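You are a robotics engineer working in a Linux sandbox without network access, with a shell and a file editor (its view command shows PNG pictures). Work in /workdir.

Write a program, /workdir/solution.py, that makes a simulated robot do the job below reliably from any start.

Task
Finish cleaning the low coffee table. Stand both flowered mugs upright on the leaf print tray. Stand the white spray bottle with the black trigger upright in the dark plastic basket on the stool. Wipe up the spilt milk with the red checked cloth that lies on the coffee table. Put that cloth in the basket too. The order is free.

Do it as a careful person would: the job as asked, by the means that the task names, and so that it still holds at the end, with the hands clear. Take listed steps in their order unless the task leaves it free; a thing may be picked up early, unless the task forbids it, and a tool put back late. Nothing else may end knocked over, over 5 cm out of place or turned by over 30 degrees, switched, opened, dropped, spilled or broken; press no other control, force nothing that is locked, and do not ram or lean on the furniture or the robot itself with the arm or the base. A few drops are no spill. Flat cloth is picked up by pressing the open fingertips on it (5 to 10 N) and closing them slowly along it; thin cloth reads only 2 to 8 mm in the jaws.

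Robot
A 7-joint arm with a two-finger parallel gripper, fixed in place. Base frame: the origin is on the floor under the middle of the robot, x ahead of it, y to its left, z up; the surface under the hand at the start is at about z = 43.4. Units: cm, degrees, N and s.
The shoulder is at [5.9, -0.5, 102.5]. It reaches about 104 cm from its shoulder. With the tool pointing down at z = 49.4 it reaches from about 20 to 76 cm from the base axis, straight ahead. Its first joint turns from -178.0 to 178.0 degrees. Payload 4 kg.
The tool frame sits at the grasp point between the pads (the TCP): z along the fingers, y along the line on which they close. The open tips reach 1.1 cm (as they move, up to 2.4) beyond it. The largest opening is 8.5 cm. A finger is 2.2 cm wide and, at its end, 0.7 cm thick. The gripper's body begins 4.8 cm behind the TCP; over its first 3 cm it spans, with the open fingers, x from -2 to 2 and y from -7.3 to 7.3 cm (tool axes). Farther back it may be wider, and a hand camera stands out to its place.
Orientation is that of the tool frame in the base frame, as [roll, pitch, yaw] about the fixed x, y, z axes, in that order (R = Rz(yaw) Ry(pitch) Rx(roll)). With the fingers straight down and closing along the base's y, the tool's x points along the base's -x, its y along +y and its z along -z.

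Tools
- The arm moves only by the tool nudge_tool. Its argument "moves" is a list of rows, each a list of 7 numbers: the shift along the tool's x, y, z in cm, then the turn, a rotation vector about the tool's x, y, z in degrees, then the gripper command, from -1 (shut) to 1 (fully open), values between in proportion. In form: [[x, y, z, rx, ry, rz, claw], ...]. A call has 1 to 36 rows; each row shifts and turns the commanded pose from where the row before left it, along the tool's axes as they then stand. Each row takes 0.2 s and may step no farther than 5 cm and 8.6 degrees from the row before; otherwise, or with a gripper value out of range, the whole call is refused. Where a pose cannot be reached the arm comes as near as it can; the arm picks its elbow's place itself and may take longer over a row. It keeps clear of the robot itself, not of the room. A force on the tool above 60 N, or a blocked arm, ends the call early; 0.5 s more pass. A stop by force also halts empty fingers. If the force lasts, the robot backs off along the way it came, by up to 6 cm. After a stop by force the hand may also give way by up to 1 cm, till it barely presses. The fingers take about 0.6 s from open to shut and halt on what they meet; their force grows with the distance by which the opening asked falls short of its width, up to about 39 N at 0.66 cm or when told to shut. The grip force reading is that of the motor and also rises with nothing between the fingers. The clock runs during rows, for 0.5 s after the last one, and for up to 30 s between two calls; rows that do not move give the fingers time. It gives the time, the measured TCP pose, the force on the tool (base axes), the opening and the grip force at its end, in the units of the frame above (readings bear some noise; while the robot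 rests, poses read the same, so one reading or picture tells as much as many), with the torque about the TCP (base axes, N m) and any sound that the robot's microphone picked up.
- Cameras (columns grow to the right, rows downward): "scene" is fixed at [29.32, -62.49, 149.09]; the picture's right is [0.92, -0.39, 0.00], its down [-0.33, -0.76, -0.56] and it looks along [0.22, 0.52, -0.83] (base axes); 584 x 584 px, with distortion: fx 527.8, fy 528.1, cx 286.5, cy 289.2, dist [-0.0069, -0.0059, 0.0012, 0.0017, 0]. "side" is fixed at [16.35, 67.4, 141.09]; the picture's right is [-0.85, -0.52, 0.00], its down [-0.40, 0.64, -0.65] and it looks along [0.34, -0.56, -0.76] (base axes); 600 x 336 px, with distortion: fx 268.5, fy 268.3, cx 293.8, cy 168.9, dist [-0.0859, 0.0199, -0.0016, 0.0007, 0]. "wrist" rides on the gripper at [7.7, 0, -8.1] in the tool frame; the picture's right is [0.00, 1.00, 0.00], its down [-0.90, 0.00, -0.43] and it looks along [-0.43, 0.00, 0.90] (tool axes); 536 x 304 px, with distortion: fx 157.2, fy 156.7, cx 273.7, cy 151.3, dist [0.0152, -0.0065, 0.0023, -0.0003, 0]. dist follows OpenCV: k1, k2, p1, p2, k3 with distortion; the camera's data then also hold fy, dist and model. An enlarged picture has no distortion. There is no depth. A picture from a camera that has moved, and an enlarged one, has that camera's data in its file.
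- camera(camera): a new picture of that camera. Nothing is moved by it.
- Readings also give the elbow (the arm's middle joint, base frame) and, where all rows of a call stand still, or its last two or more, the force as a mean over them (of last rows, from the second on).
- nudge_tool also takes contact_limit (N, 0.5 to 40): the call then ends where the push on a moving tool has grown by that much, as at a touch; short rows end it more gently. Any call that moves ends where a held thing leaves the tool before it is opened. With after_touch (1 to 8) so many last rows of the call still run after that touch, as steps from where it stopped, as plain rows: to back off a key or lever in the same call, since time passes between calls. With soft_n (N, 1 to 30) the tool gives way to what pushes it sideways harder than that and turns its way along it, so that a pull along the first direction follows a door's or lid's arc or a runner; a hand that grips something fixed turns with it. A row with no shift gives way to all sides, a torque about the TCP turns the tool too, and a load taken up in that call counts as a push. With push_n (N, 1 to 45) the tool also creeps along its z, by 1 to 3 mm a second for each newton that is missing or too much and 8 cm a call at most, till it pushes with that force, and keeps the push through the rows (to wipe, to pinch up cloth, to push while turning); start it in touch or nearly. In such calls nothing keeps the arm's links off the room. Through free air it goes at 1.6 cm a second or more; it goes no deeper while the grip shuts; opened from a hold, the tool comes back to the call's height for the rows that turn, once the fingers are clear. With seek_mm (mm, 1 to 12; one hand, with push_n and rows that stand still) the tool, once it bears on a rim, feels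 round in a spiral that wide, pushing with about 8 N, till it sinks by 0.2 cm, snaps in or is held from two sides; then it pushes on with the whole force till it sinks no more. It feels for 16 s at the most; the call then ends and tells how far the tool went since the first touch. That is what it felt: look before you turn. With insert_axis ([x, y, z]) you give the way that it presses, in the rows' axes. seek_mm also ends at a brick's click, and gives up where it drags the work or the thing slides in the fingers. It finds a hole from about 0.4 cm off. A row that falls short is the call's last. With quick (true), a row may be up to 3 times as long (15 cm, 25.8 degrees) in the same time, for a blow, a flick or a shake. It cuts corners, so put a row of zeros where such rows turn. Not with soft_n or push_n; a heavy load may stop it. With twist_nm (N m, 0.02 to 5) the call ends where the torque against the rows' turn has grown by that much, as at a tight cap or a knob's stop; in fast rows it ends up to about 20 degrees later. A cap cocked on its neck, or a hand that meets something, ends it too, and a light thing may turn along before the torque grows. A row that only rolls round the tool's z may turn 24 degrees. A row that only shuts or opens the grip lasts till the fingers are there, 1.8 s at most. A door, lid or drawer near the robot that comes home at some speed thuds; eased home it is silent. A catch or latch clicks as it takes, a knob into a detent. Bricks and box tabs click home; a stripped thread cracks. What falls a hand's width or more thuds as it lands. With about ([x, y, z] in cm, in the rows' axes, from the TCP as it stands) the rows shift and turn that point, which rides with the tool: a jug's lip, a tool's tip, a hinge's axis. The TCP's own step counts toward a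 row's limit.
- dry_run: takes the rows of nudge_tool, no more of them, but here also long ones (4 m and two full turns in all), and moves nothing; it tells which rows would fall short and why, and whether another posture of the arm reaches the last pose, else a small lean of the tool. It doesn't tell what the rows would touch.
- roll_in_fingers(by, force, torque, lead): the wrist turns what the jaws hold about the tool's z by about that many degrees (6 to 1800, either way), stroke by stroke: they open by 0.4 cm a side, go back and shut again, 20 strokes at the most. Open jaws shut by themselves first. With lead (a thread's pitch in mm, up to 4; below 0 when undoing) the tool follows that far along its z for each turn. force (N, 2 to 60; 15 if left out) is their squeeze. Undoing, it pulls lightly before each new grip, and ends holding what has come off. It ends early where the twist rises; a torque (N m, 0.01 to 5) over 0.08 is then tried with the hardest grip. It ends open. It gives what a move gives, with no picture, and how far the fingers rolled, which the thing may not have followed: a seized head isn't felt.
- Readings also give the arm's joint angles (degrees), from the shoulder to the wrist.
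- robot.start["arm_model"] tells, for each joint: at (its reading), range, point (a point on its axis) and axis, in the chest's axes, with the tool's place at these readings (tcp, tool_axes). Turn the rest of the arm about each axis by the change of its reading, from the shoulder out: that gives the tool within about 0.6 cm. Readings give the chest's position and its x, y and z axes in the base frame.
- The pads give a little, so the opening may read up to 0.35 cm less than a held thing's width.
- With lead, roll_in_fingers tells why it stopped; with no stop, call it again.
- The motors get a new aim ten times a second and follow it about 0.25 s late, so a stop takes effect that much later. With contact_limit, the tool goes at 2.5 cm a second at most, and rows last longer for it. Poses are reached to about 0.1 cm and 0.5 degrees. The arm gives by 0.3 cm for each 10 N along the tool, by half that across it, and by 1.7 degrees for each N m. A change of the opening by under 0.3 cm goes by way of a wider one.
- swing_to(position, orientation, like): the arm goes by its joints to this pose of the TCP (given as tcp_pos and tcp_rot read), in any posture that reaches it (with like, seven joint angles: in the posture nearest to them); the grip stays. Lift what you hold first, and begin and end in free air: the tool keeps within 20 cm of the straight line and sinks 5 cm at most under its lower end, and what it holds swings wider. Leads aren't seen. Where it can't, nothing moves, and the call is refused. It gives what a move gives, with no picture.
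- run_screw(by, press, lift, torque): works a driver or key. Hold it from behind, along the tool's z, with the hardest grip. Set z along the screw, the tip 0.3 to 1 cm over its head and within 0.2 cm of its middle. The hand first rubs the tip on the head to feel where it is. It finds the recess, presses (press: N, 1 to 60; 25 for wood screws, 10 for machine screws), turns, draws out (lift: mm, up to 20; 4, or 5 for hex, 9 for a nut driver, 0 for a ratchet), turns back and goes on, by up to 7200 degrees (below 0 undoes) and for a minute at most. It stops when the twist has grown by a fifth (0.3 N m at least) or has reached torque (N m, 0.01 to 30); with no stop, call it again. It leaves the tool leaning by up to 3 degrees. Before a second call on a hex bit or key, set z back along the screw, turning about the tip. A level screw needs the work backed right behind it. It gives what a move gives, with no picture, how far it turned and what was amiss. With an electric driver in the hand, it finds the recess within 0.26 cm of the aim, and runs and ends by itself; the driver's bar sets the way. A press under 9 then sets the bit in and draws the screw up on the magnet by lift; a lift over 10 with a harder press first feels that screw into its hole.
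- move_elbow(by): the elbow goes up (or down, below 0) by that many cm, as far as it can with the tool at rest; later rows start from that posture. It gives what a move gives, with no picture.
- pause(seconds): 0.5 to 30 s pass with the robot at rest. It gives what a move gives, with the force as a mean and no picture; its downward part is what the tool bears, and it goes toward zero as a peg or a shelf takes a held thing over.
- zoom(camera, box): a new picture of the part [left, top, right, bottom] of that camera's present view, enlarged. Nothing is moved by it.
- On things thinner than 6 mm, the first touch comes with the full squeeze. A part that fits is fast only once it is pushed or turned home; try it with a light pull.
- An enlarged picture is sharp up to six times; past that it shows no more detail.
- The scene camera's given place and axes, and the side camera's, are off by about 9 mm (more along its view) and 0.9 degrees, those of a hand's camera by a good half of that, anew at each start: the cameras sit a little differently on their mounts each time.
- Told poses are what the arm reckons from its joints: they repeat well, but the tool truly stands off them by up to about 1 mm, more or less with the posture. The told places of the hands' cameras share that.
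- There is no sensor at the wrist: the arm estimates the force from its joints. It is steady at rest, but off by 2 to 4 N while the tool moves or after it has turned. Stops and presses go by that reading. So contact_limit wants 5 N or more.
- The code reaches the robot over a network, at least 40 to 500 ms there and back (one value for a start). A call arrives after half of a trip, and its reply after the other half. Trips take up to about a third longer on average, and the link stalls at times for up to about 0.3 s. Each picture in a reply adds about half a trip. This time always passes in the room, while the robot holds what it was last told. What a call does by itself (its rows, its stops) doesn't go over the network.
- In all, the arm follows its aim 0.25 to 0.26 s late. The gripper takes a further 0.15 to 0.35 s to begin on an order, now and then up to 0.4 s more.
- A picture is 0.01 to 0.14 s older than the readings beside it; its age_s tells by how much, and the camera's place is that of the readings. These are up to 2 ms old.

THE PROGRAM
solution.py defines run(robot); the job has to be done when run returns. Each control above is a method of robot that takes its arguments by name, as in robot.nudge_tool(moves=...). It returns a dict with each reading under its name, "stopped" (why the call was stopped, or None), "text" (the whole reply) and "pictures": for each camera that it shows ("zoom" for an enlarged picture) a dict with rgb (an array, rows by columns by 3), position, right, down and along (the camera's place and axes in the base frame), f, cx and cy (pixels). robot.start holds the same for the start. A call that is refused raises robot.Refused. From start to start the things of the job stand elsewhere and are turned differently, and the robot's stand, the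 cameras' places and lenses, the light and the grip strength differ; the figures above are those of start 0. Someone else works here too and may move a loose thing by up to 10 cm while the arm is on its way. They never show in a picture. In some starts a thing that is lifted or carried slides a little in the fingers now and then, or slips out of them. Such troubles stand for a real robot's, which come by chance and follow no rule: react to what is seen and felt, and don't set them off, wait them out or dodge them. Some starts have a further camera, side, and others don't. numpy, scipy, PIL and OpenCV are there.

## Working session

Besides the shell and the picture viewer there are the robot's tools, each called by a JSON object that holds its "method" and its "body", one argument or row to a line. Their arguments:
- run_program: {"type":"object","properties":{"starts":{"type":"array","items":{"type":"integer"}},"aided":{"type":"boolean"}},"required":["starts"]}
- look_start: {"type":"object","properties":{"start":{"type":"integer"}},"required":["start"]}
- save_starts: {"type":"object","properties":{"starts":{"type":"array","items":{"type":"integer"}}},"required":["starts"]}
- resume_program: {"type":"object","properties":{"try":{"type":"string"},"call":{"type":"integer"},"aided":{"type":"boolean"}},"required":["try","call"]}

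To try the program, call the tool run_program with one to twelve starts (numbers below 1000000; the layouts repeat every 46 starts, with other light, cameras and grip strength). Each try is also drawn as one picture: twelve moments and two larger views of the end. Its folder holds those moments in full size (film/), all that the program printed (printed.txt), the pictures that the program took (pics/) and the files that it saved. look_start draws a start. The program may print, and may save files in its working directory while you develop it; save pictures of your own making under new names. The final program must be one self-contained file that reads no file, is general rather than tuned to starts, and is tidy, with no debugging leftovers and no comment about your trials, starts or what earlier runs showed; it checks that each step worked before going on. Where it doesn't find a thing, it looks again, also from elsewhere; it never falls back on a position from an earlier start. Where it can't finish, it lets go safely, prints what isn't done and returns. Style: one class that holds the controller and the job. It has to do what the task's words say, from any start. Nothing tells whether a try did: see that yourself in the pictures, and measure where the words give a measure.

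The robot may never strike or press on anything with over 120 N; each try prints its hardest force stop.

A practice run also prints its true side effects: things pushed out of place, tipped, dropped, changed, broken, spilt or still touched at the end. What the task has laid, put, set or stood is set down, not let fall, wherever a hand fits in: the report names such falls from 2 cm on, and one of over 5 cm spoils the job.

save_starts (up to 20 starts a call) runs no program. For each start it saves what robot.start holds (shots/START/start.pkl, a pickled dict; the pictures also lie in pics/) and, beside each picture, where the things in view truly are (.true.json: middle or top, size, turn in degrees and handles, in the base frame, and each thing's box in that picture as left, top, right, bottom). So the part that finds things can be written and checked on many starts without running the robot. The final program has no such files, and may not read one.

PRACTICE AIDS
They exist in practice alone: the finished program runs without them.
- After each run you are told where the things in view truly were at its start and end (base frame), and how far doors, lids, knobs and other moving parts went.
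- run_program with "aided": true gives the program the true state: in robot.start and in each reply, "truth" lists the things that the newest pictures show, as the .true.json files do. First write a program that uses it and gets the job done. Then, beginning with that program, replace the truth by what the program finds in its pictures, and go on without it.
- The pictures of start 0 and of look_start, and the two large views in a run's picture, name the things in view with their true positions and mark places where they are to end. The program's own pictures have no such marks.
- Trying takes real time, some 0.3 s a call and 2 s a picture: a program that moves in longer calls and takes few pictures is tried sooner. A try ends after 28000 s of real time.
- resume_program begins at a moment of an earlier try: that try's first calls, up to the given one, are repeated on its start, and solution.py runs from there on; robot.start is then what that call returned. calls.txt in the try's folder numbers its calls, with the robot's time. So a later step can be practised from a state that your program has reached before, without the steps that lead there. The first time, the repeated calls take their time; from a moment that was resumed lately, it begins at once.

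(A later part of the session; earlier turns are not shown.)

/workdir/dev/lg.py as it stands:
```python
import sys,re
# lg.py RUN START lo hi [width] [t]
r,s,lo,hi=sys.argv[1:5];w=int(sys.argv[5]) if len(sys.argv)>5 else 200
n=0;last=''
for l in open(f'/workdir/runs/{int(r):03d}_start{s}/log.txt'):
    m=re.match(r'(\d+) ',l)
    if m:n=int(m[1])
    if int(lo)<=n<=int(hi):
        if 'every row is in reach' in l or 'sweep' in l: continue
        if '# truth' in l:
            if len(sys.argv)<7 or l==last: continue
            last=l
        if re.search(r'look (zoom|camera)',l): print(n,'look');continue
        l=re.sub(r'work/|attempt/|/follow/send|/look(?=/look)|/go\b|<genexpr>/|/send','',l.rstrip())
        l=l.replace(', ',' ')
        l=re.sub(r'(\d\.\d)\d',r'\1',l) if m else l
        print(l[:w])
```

```bash
cd /workdir && wc -l dev/src/*.py && python3 dev/lg.py 20 10 0 60
```

```text
  169 dev/src/aided.py
   34 dev/src/devlog.py
   64 dev/src/devrun.py
   27 dev/src/exp1.py
   25 dev/src/exp10.py
   40 dev/src/exp2.py
   28 dev/src/exp3.py
   23 dev/src/exp4.py
   17 dev/src/exp5.py
   27 dev/src/exp6.py
   17 dev/src/exp7.py
   30 dev/src/exp8.py
   17 dev/src/exp9.py
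   17 dev/src/expbase.py
  239 dev/src/geom.py
  617 dev/src/job.py
  341 dev/src/vision.py
 1732 total
1 look
17 survey/calibrate/calibrate 22  t 34.8 [46.7 19.9 72.6] [180.0 -10.2 -61.7] F [2.9 -1.4 -3.9] w 8.5 0.0 j [43 48 16 106 -3 28 -92]
18 look
19 survey/calibrate/calibrate 14  t 38.8 [43.8 12.7 72.6] [179.9 -10.0 18.3] F [3.2 1.1 -2.7] w 8.5 0.0 j [17 42 -2 126 36 2 -36]
20 look
21 survey/calibrate/calibrate 14  t 42.7 [50.5 8.5 72.7] [-180.0 -10.3 98.7] F [0.8 -0.9 -1.5] w 8.5 0.1 j [-27 61 -51 104 54 42 49]
22 look
   # CAL True [ 0.36 -0.55 -0.9 ] [1.08 1.11 1.13]
   # best 0.6 of 0.6 [44.9 13.  72.1 18.5 16.   0. ]
24 survey/inspect/hover/go_over 14  t 47.0 [44.9 13.0 72.0] [179.9 -15.8 18.6] F [3.0 -2.3 -0.7] w 8.5 0.1 j [24 43 8 130 29 -10 -30]
25 look
   # SEE mug True [50.2 14.4] 276 moved 0.5 score 0.93 sup 0.99 g 0.01
   # best 0.6 of 0.6 [35.  52.6 72.1 61.1 16.   0. ]
27 survey/inspect/hover/go_over 11  t 50.9 [34.9 52.6 72.0] [179.8 -15.8 61.0] F [1.9 -0.9 -0.9] w 8.5 0.1 j [52 55 -15 91 33 22 -28]
28 look
   # SEE mug True [38.4 57.9] 234 moved 1.1 score 0.90 sup 0.86 g 0.00
   # best 0.6 of 0.6 [64.9 45.  80.1 37.3 16.   0. ]
30 survey/inspect/hover/go_over 9  t 54.7 [64.9 44.9 79.9] [180.0 -15.8 37.4] F [1.2 -0.4 -1.3] w 8.5 0.0 j [30 63 -20 52 23 52 -11]
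31 look
   # SEE tray True [70.1 48.7] 151 moved 1.2 score 0.74 sup 0.99 g -0.02
   # best 0.6 of 0.6 [70.9  3.4 80.1  2.9 16.   0. ]
33 survey/inspect/hover/go_over 11  t 59.4 [70.9 3.4 80.0] [-179.7 -16.3 3.0] F [2.6 -2.0 -1.7] w 8.5 0.1 j [-6 51 -15 79 20 36 -14]
34 look
   # SEE bottle True [77.1  3. ] 89 moved 1.2 score 0.35 sup 0.82 g -0.02
   # best 0.6 of 0.6 [ 54.5 -35.4  80.1 -36.2  16.    0. ]
36 survey/inspect/hover/go_over 11  t 64.1 [54.5 -35.4 79.9] [-179.7 -16.2 -36.2] F [3.0 -0.7 -0.2] w 8.5 0.0 j [-42 46 -10 91 13 28 -11]
37 look
   # SEE basket False [ 58.7 -38.5] 84 moved 0.0 score 0.58 sup 0.00 g 0.00
   # best 4.4 of 4.4 [ 16.7 -21.7  81.9 -90.    0.    0. ]
39 survey/inspect/hover/go_over 11  t 68.1 [16.7 -21.6 81.8] [-179.9 0.0 -89.9] F [2.2 -1.9 -2.3] w 8.5 0.0 j [-64 18 1 142 -1 20 -24]
40 look
   # SEE basket False [ 16.7 -29.4] 3 moved 0.0 score 0.28 sup 0.00 g 0.00
   # best 0.6 of 0.6 [ 56.8 -21.7  80.1 -23.2  16.    0. ]
42 survey/inspect/hover/go_over 12  t 72.2 [56.9 -21.7 79.9] [179.8 -15.8 -23.1] F [3.2 -1.4 -3.8] w 8.5 0.1 j [-30 41 -10 101 18 23 -16]
43 look
   # SEE basket True [ 62.2 -32.9] 93 moved 9.1 score 0.53 sup 0.49 g 0.16
   # best 0.6 of 0.6 [ 57.7 -30.2  80.1 -30.3  16.    0. ]
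45 survey/inspect/hover/go_over 4  t 74.7 [57.7 -30.2 79.9] [179.8 -15.7 -30.2] F [2.2 -2.0 -2.4] w 8.5 0.0 j [-37 46 -10 91 15 29 -12]
46 look
   # SEE basket True [ 59.  -39.6] 88 moved 7.5 score 0.70 sup 0.80 g -0.34
   # best 0.6 of 0.6 [ 54.8 -36.5  80.1 -36.8  16.    0. ]
48 survey/inspect/hover/go_over 4  t 77.3 [54.8 -36.5 80.0] [-179.8 -15.8 -36.6] F [5.6 0.1 -2.8] w 8.5 0.1 j [-43 46 -10 88 14 30 -10]
49 look
   # SEE basket False [ 59.  -39.6] 88 moved 0.0 score 0.70 sup 0.80 g -0.34
```

```bash
cd /workdir && cat dev/src/job.py
```

```text
# ---------------------------------------------------------------- the robot at work

class TableCleaner:
    """Moves the arm, looks through the hand's camera and does the job.

    A step that doesn't work raises RuntimeError; `attempt` then frees the hand and tries again.
    """

    def __init__(self, robot):
        self.robot = robot
        self.reading = robot.start
        self.aim = self.measured()
        self.opening = FULL_OPENING
        self.load = None
        self.gains, self.camera_shift = np.ones(3, np.float32), np.zeros(3)
        view = self.look()
        self.camera = changed(view, eye=(view.eye - self.aim[:3]) @ axes(self.aim), axes=axes(self.aim).T @ view.axes)
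        self.table = self.tray = self.basket = self.bottle = self.cloth = self.spill = None
        self.mugs = []
        self.tie = None  # the side of the bottle, counted from its nozzle, on which the cloth is caught
        self.wiped = False

    # -- moving

    def measured(self):
        matrix = Rotation.from_euler("xyz", self.reading["tcp_rot"], degrees=True).as_matrix()
        return pose_of(self.reading["tcp_pos"], matrix)

    def rows(self, way):
        """The rows that lead from each pose to the next."""
        claw = 2 * self.opening / FULL_OPENING - 1
        return [np.r_[(end[:3] - start[:3]) @ axes(start),
                      Rotation.from_matrix(axes(start).T @ axes(end)).as_rotvec(degrees=True), claw].round(5).tolist()
                for start, end in zip(way, way[1:])]

    def send(self, rows, **options):
        """Run rows until they end or are stopped."""
        for first in range(0, len(rows), 36):
            self.reading = self.robot.nudge_tool(moves=rows[first:first + 36], **options)
            if self.load and ("left the tool" in self.reading["text"]
                              or self.reading["gripper_width"] < GRIPS[self.load.thing.kind].width / 2):
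                self.aim, thing = self.measured(), self.load.thing
                self.unload()
                raise RuntimeError(f"the {thing.kind} slipped out of the fingers")
            if self.reading["stopped"]:
                break

    def follow(self, way, speed, **options):
        """Move through poses at a speed in cm/s; tell whether the hand got to the last."""
        way = timed([self.aim, *way], speed)
        self.send(self.rows(way), **options)
        miss = self.measured() - way[-1]
        miss[3:] = wrap(miss[3:])
        arrived = not self.reading["stopped"] and norm(miss[:3]) < 1.5 and norm(miss[3:]) < 4
        self.aim = way[-1] + miss * (0.25 if arrived and "push_n" not in options else 1.0)
        return arrived

    def go(self, way, speed=12.0):
        if not self.follow(way, speed):
            raise RuntimeError("the hand was held up on its way")

    def feel_way(self, goal):
        """Move slowly to a pose, stopping at a touch; tell whether the way was free."""
        return any(self.follow([goal], 2.5, contact_limit=12) for _ in range(2))

    def touch_down(self, z):
        """Lower the hand till it or its load bears on something, which is expected at height z."""
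        goal = raised(self.aim, z - 1.5)
        if self.aim[2] > z + 3.6 and not self.feel_way(raised(goal, z + 3.5)):
            raise RuntimeError("something is in the way under the hand")
        for limit in (7, 9, 9, 9, 11):
            before = self.aim[2]
            if self.follow([goal], 1.3, contact_limit=limit):
                break
            if self.aim[2] < z + 0.4 or (limit > 7 and before - self.aim[2] < 0.3):
                return
        raise RuntimeError("nothing is felt under the hand")

    def can_follow(self, way):
        way = timed([self.aim, *way], 25.0)
        way = way[np.unique(np.linspace(0, len(way) - 1, 36).round().astype(int))]
        return "fall short" not in self.robot.dry_run(moves=self.rows(way))["text"]

    def standing(self):
        """The known things that stand in the hand's way."""
        things = [*self.mugs, self.bottle, self.tray, self.basket]
        return [thing for thing in things if thing and not (self.load and thing is self.load.thing)]

    def obstacles(self, but=None):
        return np.array([post for thing in [STAND, *self.standing()] if thing is not but for post in posts(thing)])

    def clear_height(self, track):
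        """The height at which the hand and its load pass over all that stands near a track."""
        tops = [top for thing in self.standing() for x, y, radius, top in posts(thing)
                if norm(np.asarray(track)[:, :2] - (x, y)).min() < radius + 16]
        return max([TRAY_RIM_Z, *tops]) + 4.0 + (self.load.hang if self.load else 2.0)

    def way_to(self, goal):
        z = self.clear_height(arc(self.aim, goal))
        return [*arc(*(within_reach(raised(end, max(z, end[2]))) for end in (self.aim, goal))), goal]

    def travel(self, goal):
        *over, goal = self.way_to(goal)
        speed = 15.0 if self.load else 24.0
        if over[-1][2] < goal[2] + 1:
            self.go([*over, goal], speed)
        else:
            self.go(over, speed)
            self.go([goal])

    def best_of(self, options, way):
        """Of (cost, pose) pairs, the cheapest pose whose way the arm can follow."""
        joints = self.reading["joint angles"]
        if not self.load and (abs(joints[2]) > 60 or abs(joints[4]) > 90):
            self.swing_out()
        tried = []
        for cost, hand in sorted(options, key=lambda option: option[0]):
            if cost == np.inf or len(tried) == 25:
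                break
            if all(norm(wrap(hand - other)) > 9 for other in tried):
                if self.can_follow(way(hand)):
                    return hand
                tried.append(hand)
        raise RuntimeError("the arm can't get there")

    def swing_out(self):
        """Take up the posture with the elbow up and the camera on the far side of the hand."""
        if self.aim[2] < 79:
            self.follow([within_reach(raised(self.aim, 80))], 15.0)
        angle = polar(self.aim)[1]
        hand = pose([*from_polar(55, angle), 92], angle, 15)
        self.reading = self.robot.swing_to(
            position=hand[:3].tolist(), like=[angle, 29, 0, 94, 0, 42, 0],
            orientation=Rotation.from_matrix(axes(hand)).as_euler("xyz", degrees=True).tolist())
        self.aim = self.measured() if self.reading["stopped"] else hand

    def grip(self, opening, steps=1, **options):
        """Bring the fingers to an opening; gives the width at which they halt."""
        rows = []
        for self.opening in [*np.linspace(self.opening, opening, steps + 1)[1:], opening, opening]:
            rows += self.rows([self.aim, self.aim])
        self.send(rows, **options)
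        return self.reading["gripper_width"]

    def unload(self):
        """Note that the load is now where the hand is."""
        thing = self.load.thing
        thing.xy, thing.z = self.aim[:2].copy(), self.ground(self.aim)
        thing.yaw = self.aim[3] + held_turn(thing, self.load.grasp)
        self.load = None

    def release(self):
        """Open the fingers and take the hand up and away."""
        opening = GRIPS[self.load.thing.kind].opening
        self.unload()
        self.opening = max(self.reading["gripper_width"] - 0.7, 0.0)
        self.grip(opening, 4)
        self.go([within_reach(raised(self.aim, self.aim[2] + 8))], 8.0)

    # -- looking

    def look(self, centre=None, radius=None):
        """A view from the hand, enlarged round a point if one is given."""
        hand, box = self.measured(), None
        if centre is not None:
            ring = at_height(centre[:2] + radius * unit(np.arange(0, 360, 30)), centre[2])
            pixels = project(self.camera, (ring - hand[:3]) @ axes(hand)).clip(0, self.camera.free.shape[::-1])
            if 40 < np.ptp(pixels, axis=0).min() < 240:
                box = [*map(int, pixels.min(0)), *map(int, pixels.max(0))]
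        reply = self.robot.zoom(camera="wrist", box=box) if box else self.robot.camera(camera="wrist")
        view = view_of(reply["pictures"]["zoom" if box else "wrist"], hand, self.reading["gripper_width"])
        view.colours *= self.gains
        view.eye += view.axes @ self.camera_shift
        if self.load:
            kind, foot = self.load.thing.kind, hand[2] - self.load.hang
            ring = hand[:2] + GRIPS[kind].bulk * unit(np.arange(0, 360, 20))
            top = hand[2] + {"mug": 3.0, "bottle": -8.0, "cloth": -3.0}[kind]
            hide(view, np.vstack([at_height(ring, foot), at_height(ring, top)]))
        return view

    def look_at(self, thing, margin):
        shape = SHAPES[thing.kind]
        return self.look(at_height(thing.xy, thing.z + shape.rise), shape.box[0] + margin)

    def hover(self, point, z):
        """Bring the camera to height z over a point, or short of it to look past a load."""
        distance, angle = polar(point)
        options = []
        for heading in angle + np.arange(-100, 101, 20):
            for lean in [self.load.grasp[4]] if self.load else range(0, 41, 8):
                short = 34 * np.tan(np.radians(0.75 * lean + 4)) if self.load else 0.0
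                for out in (0, 3, 6, 10, 15, -3, -6, -10, -15, -22, -30):
                    hand = pose([*(from_polar(distance + out, angle) - short * unit(heading)), z], heading, lean)
                    hand[:3] -= axes(hand) @ self.camera.eye
                    cost = abs(out) + 0.15 * abs(lean - 12) + 0.05 * abs(heading - angle)
                    options.append((cost + strain(hand) + over_stand(hand), hand))
        self.go_over(options)

    def go_over(self, options):
        """Go to the best of (cost, pose) pairs, or as much higher as the things round it call for."""
        self.go(self.way_to(self.best_of(options, lambda hand: self.way_to(hand)[:-1]))[:-1],
                15.0 if self.load else 24.0)

    def sweep(self, distance=55.0, turn=0.0):
        """Views of everything within reach, from stops along an arc."""
        self.swing_out()
        views = []
        for angle in np.linspace(-81, 81, 7) * (1 if self.aim[1] < 0 else -1):
            self.travel(pose([*from_polar(distance, angle), 92], angle + turn, 15))
            views.append(self.look())
        return views

    def guesses(self, views, kind):
        """Where views of the whole place suggest things of a kind, the likeliest first."""
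        if kind == "basket":
            found = candidates(views, kind, BASKET_FLOOR_Z, np.array([30.0, 0.0]), 90, 6)
            return [thing for thing in found if polar(thing.xy)[0] > 30 and thing.score > 0.25]
        found = candidates(views, kind, TABLE_Z, self.table.xy, 65, 6)
        return [thing for thing in found if inset(thing.xy, self.table, self.table.half) > 0 and thing.score > 0.25]

    def recognise(self, thing, view):
        """Bring what is known of a thing up to date from a view; tell whether the view shows it."""
        found = sightings([view], thing, 14.0)
        if thing.kind == "mug":
            others = [other for other in self.mugs if other is not thing]
            found = [mug for mug in found if all(norm(mug.xy - other.xy) > 4 for other in others)]
            found.sort(key=lambda mug: norm(mug.xy - thing.xy))
        if found and (not self.load or has_moved(found[0], thing)):
            vars(thing).update(vars(found[0]))
        return bool(found)

    def inspect(self, thing, aside=(0.0, 0.0)):
        """Look at a thing from above; tell whether it is there."""
        for _ in range(3):
            over = thing.xy + aside
            if thing.kind in GRIPS:
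                thing.z = self.ground(thing.xy)
            self.hover(over, 82.0 if thing.kind == "mug" else 90.0)
            if not self.recognise(thing, self.look_at(thing, 10)):
                return False
            if norm(thing.xy - over) < 4:
                break
            aside = (0.0, 0.0)
        return True

    def locate(self, thing):
        """Find a thing again: where it was, from the sides, and at last anywhere."""
        if any(self.inspect(thing, aside) for aside in ((0, 0), (0, 9), (0, -9))):
            return
        known = thing.xy
        for guess in [] if self.load else self.guesses(self.sweep(), thing.kind)[:3]:
            thing.xy, thing.yaw = guess.xy, guess.yaw
            if self.inspect(thing):
                return
        thing.xy = known
        raise RuntimeError(f"no upright {thing.kind} is in sight")

    def glance(self, thing):
        """The thing as it shows from where the hand is; None unless it is seen to be in its known place."""
        seen = fitted(thing, [self.look_at(thing, 4)])
        return seen if seen.support > 0.4 and not has_moved(seen, thing) else None

    def calibrate(self, mug):
        """Measure where the camera sits by looking at a mug with the hand turned three ways."""
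        views = []
        for turn in (-80, 0, 80):
            distance, angle = polar(mug.xy)
            hand = pose([*from_polar(np.clip(distance, 42, 68), angle), 82], angle + turn, 10)
            hand[:3] -= axes(hand) @ self.camera.eye
            self.follow(self.way_to(hand), 24.0)
            views.append(self.look_at(mug, 6))
        shift = camera_shift(views, mug)
        if shift is not None:
            self.camera_shift += shift
        return shift is not None

    def survey(self):
        """Find the table and all the things, looking again from elsewhere while one is missing."""
        for distance, turn in ((55, 0), (62, 45), (46, -45)):
            views = self.sweep(distance, turn)
            gains = colour_gains(views)
            self.gains, views = self.gains * gains, [changed(view, colours=view.colours * gains) for view in views]
            self.table = self.table or find_table(views)
            if not self.table:
                continue
            mugs = self.guesses(views, "mug")
            if not self.camera_shift.any():
                any(self.calibrate(mug) for mug in 2 * sorted(mugs[:2], key=lambda mug: abs(polar(mug.xy)[0] - 55)))
            for mug in mugs:
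                if len(self.mugs) < 2 and self.inspect(mug):
                    self.mugs.append(mug)
            for kind in ("tray", "bottle", "basket"):
                if not getattr(self, kind):
                    setattr(self, kind, next(filter(self.inspect, self.guesses(views, kind)[:3]), None))
            self.cloth = self.cloth or find_cloth(views, self.table.xy, 65)
            self.spill = self.spill or find_spill(views, self.table, self.standing())
            if len(self.standing()) == 5 and self.cloth and self.spill:
                self.locate_cloth()
                if self.touches_cloth(self.bottle):
                    self.tie = bearing(self.cloth.xy - self.bottle.xy) - self.bottle.yaw
                return
        raise RuntimeError("not all the things of the job are in sight")

    def locate_cloth(self):
        """Find the cloth on the table again: where it was, else anywhere."""
< truncated lines 308-322 >
... angle + side * turn, lean)
                options.append((strain(hand) + over_stand(hand) + 0.02 * abs(turn - 40) + 0.05 * abs(lean - 28), hand))
            self.go_over(options)
            views.append(self.look(at_height(centre, TABLE_Z), 15))
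        return find_milk(views, centre, 15, self.table, self.standing())

    # -- judging

    def ground(self, point):
        """Height of what a thing at this point stands on."""
        for holder, z in ((self.basket, BASKET_FLOOR_Z), (self.tray, TRAY_FLOOR_Z)):
            if holder and inset(point, holder, SHAPES[holder.kind].box) > 0:
                return z
        return TABLE_Z

    def home(self, thing):
        return self.tray if thing.kind == "mug" else self.basket

    def is_home(self, thing):
        return inset(thing.xy, self.home(thing), TRAY_FLOOR if thing.kind == "mug" else BASKET_FLOOR) > 3.4

    def touches_cloth(self, thing):
        parts = posts(thing)[:1] if thing.kind == "bottle" else posts(thing)
        return any(norm(self.cloth.points - (x, y)).min() < radius + 0.8 for x, y, radius, _ in parts)

    def cloth_is_stowed(self):
        """Look whether the cloth lies in the basket, with none of it over the rim."""
        self.locate(self.basket)
        cloth = find_cloth([self.look_at(self.basket, 6)], self.basket.xy, 20, BASKET_RIM_Z, 10.0)
        return bool(cloth) and inset(cloth.points, self.basket, SHAPES["basket"].box).min() > 0.3

    # -- mugs and bottle

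    def trail_of(self, thing):
        return self.tie if thing is self.bottle else None

    def carrying_height(self, thing):
        """Height of the hand from which it lowers a thing into its place."""
        if self.trail_of(thing) is not None:
            return TRAIL_Z
        return (TRAY_FLOOR_Z + MUG_HEIGHT if thing.kind == "mug" else BASKET_RIM_Z) + GRIPS[thing.kind].rise + 4

    def places(self, thing, grasp):
        """(cost, pose) pairs for setting a thing down at home, with its handle or nozzle out of the way."""
        home, mug, trail = self.home(thing), thing.kind == "mug", self.trail_of(thing)
        obstacles, options = self.obstacles(but=thing), []
        for side in (home.yaw, home.yaw + 180):
            point = at_height(home.xy + (6.3 if mug else 5.0) * unit(side), self.ground(home.xy) + GRIPS[thing.kind].rise)
            if mug and any(norm(other.xy - point[:2]) < 9 for other in self.mugs if other is not thing):
                continue
            for heading in polar(point)[1] + np.arange(-120, 121, 10):
                hand = pose(point, heading, grasp[4])
                cost = strain(hand) + strain(raised(hand, self.carrying_height(thing)))
                if cost < np.inf:
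                    facing = heading + held_turn(thing, grasp) - side
                    cost += 6 * max(0.0, -unit(facing)[0]) if trail is None else 20 * (1 + unit(facing + trail)[0])
                    options.append((cost + crowding(clearance(hand, GRIPS[thing.kind].opening, obstacles)), hand))
        return options

    def grasps(self, thing):
        """(cost, pose) pairs for taking a mug round its wall or the bottle by its head."""
        grip, obstacles, options = GRIPS[thing.kind], self.obstacles(but=thing), []
        for lean, side in itertools.product(grip.leans, (0, 180)):
            found = []
            for turn, tilt in itertools.product(grip.turns, grip.tilts):
                hand = pose(at_height(thing.xy, thing.z + grip.rise), thing.yaw + side - turn, lean, tilt)
                cost = strain(hand) + 0.08 * lean + 0.5 * abs(tilt) + 4 * unit(turn)[1] ** 2
                if cost < np.inf:
                    gap = min(clearance(raised(hand, hand[2] + up), grip.opening, obstacles) for up in (0, 4, 8))
                    found.append((cost + crowding(gap), hand))
            for cost, hand in sorted(found, key=lambda option: option[0])[:3]:
                options.append((cost + min([np.inf, *(place[0] for place in self.places(thing, hand))]), hand))
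        return options

    def pick_up(self, thing):
        """Take hold of a thing; gives up, with False, if it has been moved meanwhile."""
        grip = GRIPS[thing.kind]
        self.opening = grip.opening
        grasp = self.best_of(self.grasps(thing), lambda hand: [*self.way_to(raised(hand, hand[2] + 7)), hand])
        self.travel(raised(grasp, grasp[2] + 7))
        seen = self.glance(thing)
        if not seen:
            return False
        if thing.kind == "mug":
            grasp[:2] = (seen.xy + thing.xy) / 2
        if not self.feel_way(grasp):
            raise RuntimeError(f"the fingers met something on their way round the {thing.kind}")
        self.grip(grip.width - 0.4, 6)
        if not -0.7 < self.grip(0.0) - grip.width < 1.2:
            raise RuntimeError(f"the {thing.kind} isn't between the fingers")
        self.load = SimpleNamespace(thing=thing, grasp=grasp, hang=grip.rise)
        return True

    def carry_home(self, places, z):
        """Take the load to height z over the best of the places that `places` gives, and give that
        place. If the tray or basket has been moved meanwhile, follow it."""
        home, confirmed = self.home(self.load.thing), False
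        for _ in range(4):
            place = self.best_of(places(), lambda hand: [*self.way_to(within_reach(raised(hand, z))), hand])
            self.travel(within_reach(raised(place, z)))
            if confirmed or self.glance(home):
                return place
            before = changed(home)
            self.locate(home)
            confirmed = not has_moved(home, before)
        raise RuntimeError(f"the {home.kind} doesn't keep still")

    def set_down(self):
        """Carry a mug or the bottle home and stand it there."""
        thing, grasp = self.load.thing, self.load.grasp
        z = self.carrying_height(thing)
        self.go([raised(grasp, grasp[2] + 3), within_reach(raised(grasp, z))], 8.0)
        if self.trail_of(thing) is not None:
            self.load.hang = z - BASKET_RIM_Z - 4
        place = self.carry_home(lambda: self.places(thing, grasp), z)
        if self.trail_of(thing) is not None:
            inward = np.r_[unit(bearing(self.basket.xy - place[:2])), 0, 0, 0, 0]
            self.go([within_reach(raised(place + across * inward, place[2] + up))
                     for across, up in ((3, z - place[2]), (3, 30), (7, 18), (7, 12), (0, 7))], 8.0)
        self.touch_down(place[2])
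        self.release()

    def put_away(self, thing):
        """Stand a mug on the tray or the bottle in the basket, and see that it stands there."""
        for _ in range(4):
            self.opening = FULL_OPENING
            self.locate(self.home(thing))
            for other in self.mugs:
                if other is not thing and norm(other.xy - thing.xy) < 25:
                    self.inspect(other)
            self.locate(thing)
            if self.is_home(thing):
                return
            if self.pick_up(thing):
                self.set_down()
        raise RuntimeError(f"the {thing.kind} doesn't stay where it is put")

    # -- cloth and milk

    def upright_hand(self, points, z, opening):
        """(cost, pose) pairs for a hand that is to work at all these points, posed at the first."""
        obstacles, options = self.obstacles(), []
        for turn, lean in itertools.product(range(-120, 121, 10), range(0, 45, 5)):
            hands = [pose([*point, z], polar(points[0])[1] + turn, lean) for point in points]
            cost = max(map(strain, hands)) + 0.15 * lean
            if cost < np.inf:
                options.append((cost + crowding(min(clearance(hand, opening, obstacles) for hand in hands)), hands[0]))
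        return options

    def pinch_cloth(self):
        """Pinch up the cloth at its middle or, if the bottle may hang on it, at the side towards the milk."""
        for _ in range(3):
            self.opening = FULL_OPENING
            self.locate_cloth()
            inner = self.cloth.points[self.cloth.depth > min(4.5, 0.7 * self.cloth.depth.max())]
            point = inner[norm(inner - (self.cloth if self.tie is None else self.spill).xy).argmin()]
            self.opening = 7.0
            grasp = self.best_of(self.upright_hand([point], TABLE_Z + 1.5, self.opening),
                                 lambda hand: [*self.way_to(raised(hand, 58)), hand])
            self.travel(raised(grasp, 58))
            if cloth_cells([self.look()], cells_round(point, 3.0, 0.3), TABLE_Z + 0.3).mean() > 0.5:
                break
        self.go([raised(grasp, grasp[2] + 3.5)], 10.0)
        self.touch_down(grasp[2])
        width = self.grip(0.0, 14, push_n=8)
        self.aim = self.measured()
        if width < GRIPS["cloth"].width:
            raise RuntimeError("the fingers didn't catch the cloth")
        hang = max(norm(self.cloth.points - point).max(), 18.0)
        self.load = SimpleNamespace(thing=self.cloth, grasp=self.aim, hang=hang)

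    def wipe(self, milk):
        """Rub the cloth over the milk in a spiral, out and back in."""
        centre, radius = cv2.minEnclosingCircle(np.float32(milk.points))
        radius = np.clip(radius, 3.0, 9.0)
        angles = np.arange(0, 360 * (radius / 1.7 + 2.5), 15.0)
        spread = np.minimum(1.7 * angles, 3.4 * (angles[-1] - angles)).clip(0, 360 * radius) / 360
        track = turned(centre + spread[:, None] * unit(angles) - self.table.xy, -self.table.yaw)
        track = self.table.xy + turned(track.clip(3.5 - self.table.half, self.table.half - 3.5), self.table.yaw)
        options = self.upright_hand(track[::7], TABLE_Z + GRIPS["cloth"].rise, 0.5)
        if self.tie is None:
            hand = self.best_of(options, self.way_to)
            self.travel(raised(hand, hand[2] + self.load.hang))
        else:
            hand = self.best_of(options, lambda hand: arc(self.aim, hand))
            self.go(arc(raised(self.aim, 51), raised(hand, 51)), 6.0)
        self.go([raised(hand, hand[2] + 3.5)], 10.0)
        self.touch_down(hand[2] + 0.4)
        self.follow([np.r_[point, self.aim[2], hand[3:]] for point in track], 7.0, push_n=6)
        if self.reading["stopped"]:
            raise RuntimeError("the cloth was held up on the table")
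        self.wiped = True

    def lay_aside(self):
        """Lay the cloth down beside the wiped place, and see whether it has drawn the bottle along."""
        pull = bearing(self.spill.xy - self.bottle.xy)
        spots = [self.spill.xy + 14 * unit(pull + turn) for turn in (-100, 100)]
        spot = max(spots, key=lambda point: inset(point, self.table, self.table.half))
        end = within_reach(np.r_[spot, 50.0, self.aim[3:]])
        self.go([raised(self.aim, 50), end], 6.0)
        self.release()
        stood, self.opening = self.bottle.xy, FULL_OPENING
        self.bottle.xy = stood + 8 * unit(pull)
        self.locate(self.bottle)
        caught = norm(self.bottle.xy - self.spill.xy) < 27
        self.tie = bearing(spot - self.bottle.xy) - self.bottle.yaw if caught else None

    def wipe_up(self):
        """Wipe till no milk is left."""
        for _ in range(4):
            milk = self.milk_left()
            if milk.area < 0.6:
                if self.wiped:
                    return
                self.spill = find_spill(self.sweep(), self.table, self.standing()) or self.spill
                continue
            if not self.load:
                self.pinch_cloth()
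            self.wipe(milk)
            if self.tie is not None:
                self.lay_aside()
        raise RuntimeError("milk is still on the table" if self.wiped else "the milk isn't in sight")

    def cloth_places(self):
        """(cost, pose) pairs for laying the cloth in the half of the basket that the bottle leaves free."""
        along = unit(self.basket.yaw)
        point = self.basket.xy - 4.8 * np.sign((self.bottle.xy - self.basket.xy) @ along) * along
        return [(cost + 5 * abs(unit(hand[3]) @ along), hand)
                for cost, hand in self.upright_hand([point], BASKET_FLOOR_Z + 7, GRIPS["cloth"].opening)]

    def stow_cloth(self):
        """Lay the cloth in the basket, and see that all of it is inside."""
        for _ in range(3):
            if not self.load:
                self.opening = FULL_OPENING
                if self.cloth_is_stowed():
                    return
                if self.tie is not None and not self.is_home(self.bottle):
                    break
                self.tie = None
                self.pinch_cloth()
            place = self.carry_home(self.cloth_places, BASKET_RIM_Z + self.load.hang + 4)
            self.go([raised(place, self.aim[2] - 5), raised(place, place[2] + 5)], 8.0)
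            self.feel_way(place)
            self.release()
        raise RuntimeError("the cloth doesn't lie in the basket")

    # -- the job

    def let_go(self):
        """Free the hand: put back what it holds, and take it up."""
        self.aim = self.measured()
        if self.load:
            grasp = self.load.grasp
            with suppress(RuntimeError, self.robot.Refused):
                if self.load.thing is not self.cloth or self.tie is None:
                    self.follow(self.way_to(raised(grasp, grasp[2] + 3.5)), 12.0)
                    self.touch_down(grasp[2])
        with suppress(RuntimeError, self.robot.Refused):
            if self.load:
                self.release()
            self.grip(min(max(self.opening, self.reading["gripper_width"] + 3), FULL_OPENING), 3)
            self.follow([within_reach(raised(self.aim, max(self.aim[2], 74)))], 10.0)

    def attempt(self, name, step, *arguments):
        """Do a step, several times over if need be; tell whether it is done."""
        for _ in range(5):
            try:
                step(*arguments)
                return True
            except (RuntimeError, self.robot.Refused) as trouble:
                print(f"{name}: {trouble}")
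                self.let_go()
        return False

    def steps(self):
        """The parts of the job in order. A bottle that has caught the cloth waits till the milk is gone."""
        bottle = [("bottle into the basket", self.put_away, self.bottle)]
        mugs = [("mug onto the tray", self.put_away, mug) for mug in sorted(self.mugs, key=self.touches_cloth)]
        milk = [("milk wiped up", self.wipe_up)]
        cloth = [("cloth into the basket", self.stow_cloth)]
        return (bottle + mugs + milk if self.tie is None else mugs + milk + bottle) + cloth

    def work(self):
        if not self.attempt("looking round", self.survey):
            print("Not done: the whole job")
            return
        steps = self.steps()
        results = [self.attempt(*step) for step in steps]
        for done, (name, step, *things) in zip(results, steps):
            if not done or (things and not self.attempt(name, step, *things)):
                print(f"Not done: {name}")


def run(robot):
    TableCleaner(robot).work()
```

```bash
cd /workdir && sed -n 304,326p dev/src/job.py && cat dev/src/geom.py
```

```text
        raise RuntimeError("not all the things of the job are in sight")

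    def locate_cloth(self):
        """Find the cloth on the table again: where it was, else anywhere."""
        self.hover(self.cloth.xy, 90.0)
        found = find_cloth([self.look(at_height(self.cloth.xy, TABLE_Z), 27)], self.cloth.xy, 30)
        found = found or find_cloth(self.sweep(), self.table.xy, 80)
        if not found or inset(found.xy, self.table, self.table.half) < 0:
            raise RuntimeError("the cloth isn't on the table")
        vars(self.cloth).update(vars(found))

    def milk_left(self):
        """The milk that lies round the place of the spill, seen from two sides."""
        views = []
        centre, angle = self.spill.xy, polar(self.spill.xy)[1]
        for side in (-1, 1):
            options = []
            for turn, lean in itertools.product(range(20, 121, 10), (20, 28, 36)):
                hand = pose([*(centre - 19 * unit(angle + side * turn)), 76], angle + side * turn, lean)
                options.append((strain(hand) + over_stand(hand) + 0.02 * abs(turn - 40) + 0.05 * abs(lean - 28), hand))
            self.go_over(options)
            views.append(self.look(at_height(centre, TABLE_Z), 15))
        return find_milk(views, centre, 15, self.table, self.standing())
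"""Clear the coffee table: mugs onto the tray, spray bottle into the basket,
milk wiped up with the cloth, cloth into the basket.

Lengths are in cm and angles in degrees, in the robot's base frame.
"""
import itertools
from contextlib import suppress
from types import SimpleNamespace

import cv2
import numpy as np
from scipy import ndimage
from scipy.optimize import least_squares
from scipy.spatial.transform import Rotation

# The things.
TABLE_Z = 43.4
FLOOR_COLOUR = np.array([162.0, 156.0, 131.0])
MUG_RADIUS, MUG_HEIGHT, HANDLE_REACH = 3.78, 8.5, 7.55
BOTTLE_RADIUS, BOTTLE_HEIGHT, HEAD_WIDTH = 4.4, 21.6, 1.9
TRAY_RIM_Z, TRAY_FLOOR_Z, TRAY_FLOOR = 45.0, 43.7, (13.5, 6.8)
BASKET_RIM_Z, BASKET_FLOOR_Z, BASKET_FLOOR = 56.5, 45.3, (10.7, 7.3)

# Outlines from above. box: half length, half width and corner radius; rise: height over the
# thing's foot; contrast: paler (1) or darker (-1) than what is round it; step: grid of the
# search; filled: share of the inside that is white (if paler) or black (if darker).
SHAPES = {
    "tray": SimpleNamespace(box=(17.5, 10.0, 5.5), rise=1.6, contrast=1, step=0.7, filled=0.2),
    "basket": SimpleNamespace(box=(13.0, 9.6, 3.2), rise=11.2, contrast=-1, step=0.7, filled=0.6),
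    "mug": SimpleNamespace(box=(MUG_RADIUS,) * 3, rise=MUG_HEIGHT, contrast=1, step=0.25),
    "bottle": SimpleNamespace(box=(3.9,) * 3, rise=10.0, contrast=1, step=0.4),
    "collar": SimpleNamespace(box=(1.7,) * 3, rise=17.0, contrast=-1),
    "stand": SimpleNamespace(box=(12.5, 17.5, 0.5), rise=74.5),
}

# Grasps. rise: height over the thing's foot; width: what the fingers then read; opening: how wide
# they come and go; bulk: radius of the view that the thing hides; and the turns of the thing
# against the hand's heading, the leans and the tilts that serve.
GRIPS = {
    "mug": SimpleNamespace(rise=5.7, width=7.3, opening=8.5, bulk=4.2, turns=(-50, -30, -15, 0, 15, 30, 50),
                           leans=range(0, 46, 5), tilts=(0,)),
    "bottle": SimpleNamespace(rise=20.4, width=2.1, opening=6.0, bulk=4.8, turns=(-40, -28, -15, 0, 15, 28, 40),
                              leans=range(0, 51, 10), tilts=range(-15, 16, 3)),
    "cloth": SimpleNamespace(rise=2.5, width=0.1, opening=3.0, bulk=6.0),
}
TRAIL_Z = 114.0

# The arm and the hand.
SHOULDER = np.array([6.0, 0.0, 102.5])
HAND_LENGTH = 31.0
WRIST_NEAR, WRIST_FAR = 26.0, 72.6
HAND_CAMERA = np.array([7.7, 0.0, -8.1])
FULL_OPENING = 8.5
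STAND = SimpleNamespace(kind="stand", xy=np.array([4.2, 5.2]), yaw=0.0, z=0.0)
UP = np.array([0.0, 0.0, 1.0])


# ---------------------------------------------------------------- geometry

def changed(record, **fields):
    return SimpleNamespace(**{**vars(record), **fields})


def wrap(angle):
    return (angle + 180.0) % 360.0 - 180.0


def unit(angle):
    """Level unit vector(s) of a direction."""
    angle = np.radians(angle)
    return np.stack([np.cos(angle), np.sin(angle)], -1)


def bearing(vector):
    return float(np.degrees(np.arctan2(vector[1], vector[0])))


def norm(vectors):
    return np.linalg.norm(vectors, axis=-1)


def turned(points, angle):
    """Level points turned about the origin."""
    cos, sin = unit(angle)
    return np.asarray(points, float) @ np.array([[cos, sin], [-sin, cos]])


def at_height(points, z):
    points = np.asarray(points, float)[..., :2]
    return np.concatenate([points, np.broadcast_to(z, points.shape[:-1])[..., None]], -1)


def inset(points, thing, half):
    """How far points lie inside a rectangle of these half sizes round a thing."""
    return (np.asarray(half[:2]) - abs(turned(np.asarray(points)[..., :2] - thing.xy, -thing.yaw))).min(-1)


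def polar(point):
    """Distance and bearing of a point as seen from the shoulder."""
    offset = np.asarray(point)[:2] - SHOULDER[:2]
    return float(norm(offset)), bearing(offset)


def from_polar(distance, angle):
    return SHOULDER[:2] + distance * unit(angle)


def pose(point, heading, lean=0.0, tilt=0.0):
    """A hand pose. The camera side faces `heading`; from straight down, the
    fingers swing that way by `lean` and sideways by `tilt`."""
    return np.array([*point, heading, lean, tilt], float)


def axes(hand):
    """Rotation matrix of a hand pose."""
    heading, lean, tilt = hand[3:]
    return Rotation.from_euler("ZXY", [heading, 180.0 + tilt, lean], degrees=True).as_matrix()


def pose_of(point, matrix):
    heading, tilt, lean = Rotation.from_matrix(matrix * [1, -1, -1]).as_euler("ZXY", degrees=True)
    return pose(point, heading, -lean, tilt)


def raised(hand, z):
    return np.r_[hand[:2], z, hand[3:]]


def wrist_of(hand):
    return hand[:3] - HAND_LENGTH * axes(hand)[:, 2]


def twist(hand):
    """Heading of the hand against the direction in which the arm stretches."""
    return wrap(hand[3] - polar(hand)[1])


def strain(hand):
    """How awkward a pose is for the arm; infinite when out of reach."""
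    wrist = wrist_of(hand)
    stretch = norm(wrist - SHOULDER)
    if not WRIST_NEAR < stretch < WRIST_FAR or polar(wrist)[0] < 22 or abs(twist(hand)) > 125:
        return np.inf
    return (twist(hand) / 70) ** 2 + 0.4 * max(0.0, stretch - 70) + 0.4 * max(0.0, 30 - stretch)


def within_reach(hand):
    """The pose, shifted along the arm if the wrist could not get there."""
    hand = hand.copy()
    offset = wrist_of(hand) - SHOULDER
    stretch = np.clip(norm(offset), WRIST_NEAR, WRIST_FAR)
    level = np.sqrt(max(stretch ** 2 - offset[2] ** 2, 1.0))
    hand[:2] += offset[:2] * (level / norm(offset[:2]) - 1)
    return hand


def arc(start, end):
    """Poses along a way that bends round the robot."""
    first, last = (np.array([*polar(h), h[2], twist(h), h[4], h[5]]) for h in (start, end))
    steps = np.linspace(first, last, 25)[1:-1]
    wide = np.minimum(*(end[0] + 0.5 * abs(steps[:, 1] - end[1]) for end in (first, last)))
    steps[:, 0] = np.maximum(steps[:, 0], np.minimum(wide, 38.0))
    way = [within_reach(pose([*from_polar(distance, angle), z], angle + turn, lean, tilt))
           for distance, angle, z, turn, lean, tilt in steps]
    return [start, *way, end]


def timed(way, speed):
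    """A way as poses 0.2 s apart; a fast one starts and ends softly."""
    way = np.array(way)
    way[:, 3] = np.unwrap(way[:, 3], period=360)
    legs = np.diff(way, axis=0)
    run = np.r_[0, np.cumsum(np.maximum(norm(legs[:, :3]) / speed, norm(legs[:, 3:]) / 36) / 0.2 + 1e-9)]
    steps = np.convolve(np.ones(int(np.ceil(run[-1]))), np.ones(1 if speed < 5 else 3))
    marks = np.r_[0, np.cumsum(steps)] / steps.sum() * run[-1]
    return np.stack([np.interp(marks, run, column) for column in way.T], -1)


def hand_balls(opening):
    """Balls (x, y, z, radius) in the tool frame that cover the hand."""
    side = [(0, opening / 2 + 0.3, 0.5, 1.1), (0, opening / 2 + 0.6, -1.5, 1.3),
            (0, opening / 2 + 1.3, -3.5, 1.6), (0, 3.2 + opening / 4, -6.6, 2.1),
            (0, 4.0, -9.0, 2.4), (5.5, 2.8, -16.0, 2.6)]
    middle = [(0, 0, -9.5, 4.0), (0, 0, -14, 4.6), (0, 0, -20, 4.8), (0, 0, -26, 4.8),
              (8.3, 0, -9.3, 3.2), (-5.5, 0, -13.0, 3.0)]
    return np.array(side + [(x, -y, z, r) for x, y, z, r in side] + middle)


def posts(thing):
    """Upright cylinders (x, y, radius, top) that cover a thing."""
    if thing.kind in ("tray", "basket", "stand"):
        shape = SHAPES[thing.kind]
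        points, normals = rounded_box(*shape.box, 1.5)
        return [(*point, 0.6, thing.z + shape.rise) for point in thing.xy + turned(points - 0.4 * normals, thing.yaw)]
    parts = {"mug": [(0, MUG_RADIUS, MUG_HEIGHT), (4.8, 0.9, 7.8), (6.7, 0.9, 7.6)],
             "bottle": [(0, BOTTLE_RADIUS, 12.5), (-2.2, 1.4, BOTTLE_HEIGHT), (0, 1.7, BOTTLE_HEIGHT),
                        (2.8, 1.3, BOTTLE_HEIGHT), (5.2, 1.3, BOTTLE_HEIGHT)]}[thing.kind]
    return [(*(thing.xy + out * unit(thing.yaw)), radius, thing.z + top) for out, radius, top in parts]


def clearance(hand, opening, obstacles):
    """Smallest gap between the hand and a list of posts."""
    if not len(obstacles):
        return np.inf
    balls, obstacles = hand_balls(opening), np.asarray(obstacles)
    centres = hand[:3] + balls[:, :3] @ axes(hand).T
    beside = norm(centres[:, None, :2] - obstacles[:, :2]) - obstacles[:, 2]
    above = centres[:, None, 2] - obstacles[:, 3]
    return float((np.hypot(beside.clip(0), above.clip(0)) - balls[:, 3:]).min())


def over_stand(hand):
    """Cost of a pose that is close over the robot's own stand."""
    return 3.0 * max(0.0, 9.0 + inset(hand, STAND, SHAPES["stand"].box))


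def held_turn(thing, grasp):
    """Direction of a thing against the hand that holds it; the pads turn the bottle's head square."""
    turn = wrap(thing.yaw - grasp[3])
    return 180.0 * round(turn / 180) if thing.kind == "bottle" else turn


def crowding(gap):
    """Cost of passing something with this gap."""
    return 2.0 * max(0.0, 2.0 - gap) ** 2 + (30.0 if gap < 0.3 else 0.0)


def rounded_box(half_length, half_width, corner, spacing):
    """Evenly spaced points and outward normals round a rounded rectangle."""
    angles = np.concatenate([np.linspace(q, q + 90, 16) for q in (0, 90, 180, 270)])
    signs = np.repeat([(1, 1), (-1, 1), (-1, -1), (1, -1)], 16, 0)
    normals = unit(angles)
    ring = np.hstack([signs * (half_length - corner, half_width - corner) + corner * normals, normals])
    ring = np.vstack([ring, ring[:1]])
    run = np.r_[0, np.cumsum(norm(np.diff(ring[:, :2], axis=0)))]
    marks = np.linspace(0, run[-1], int(run[-1] / spacing), endpoint=False)
    ring = np.stack([np.interp(marks, run, column) for column in ring.T], -1)
    return ring[:, :2], ring[:, 2:]
```

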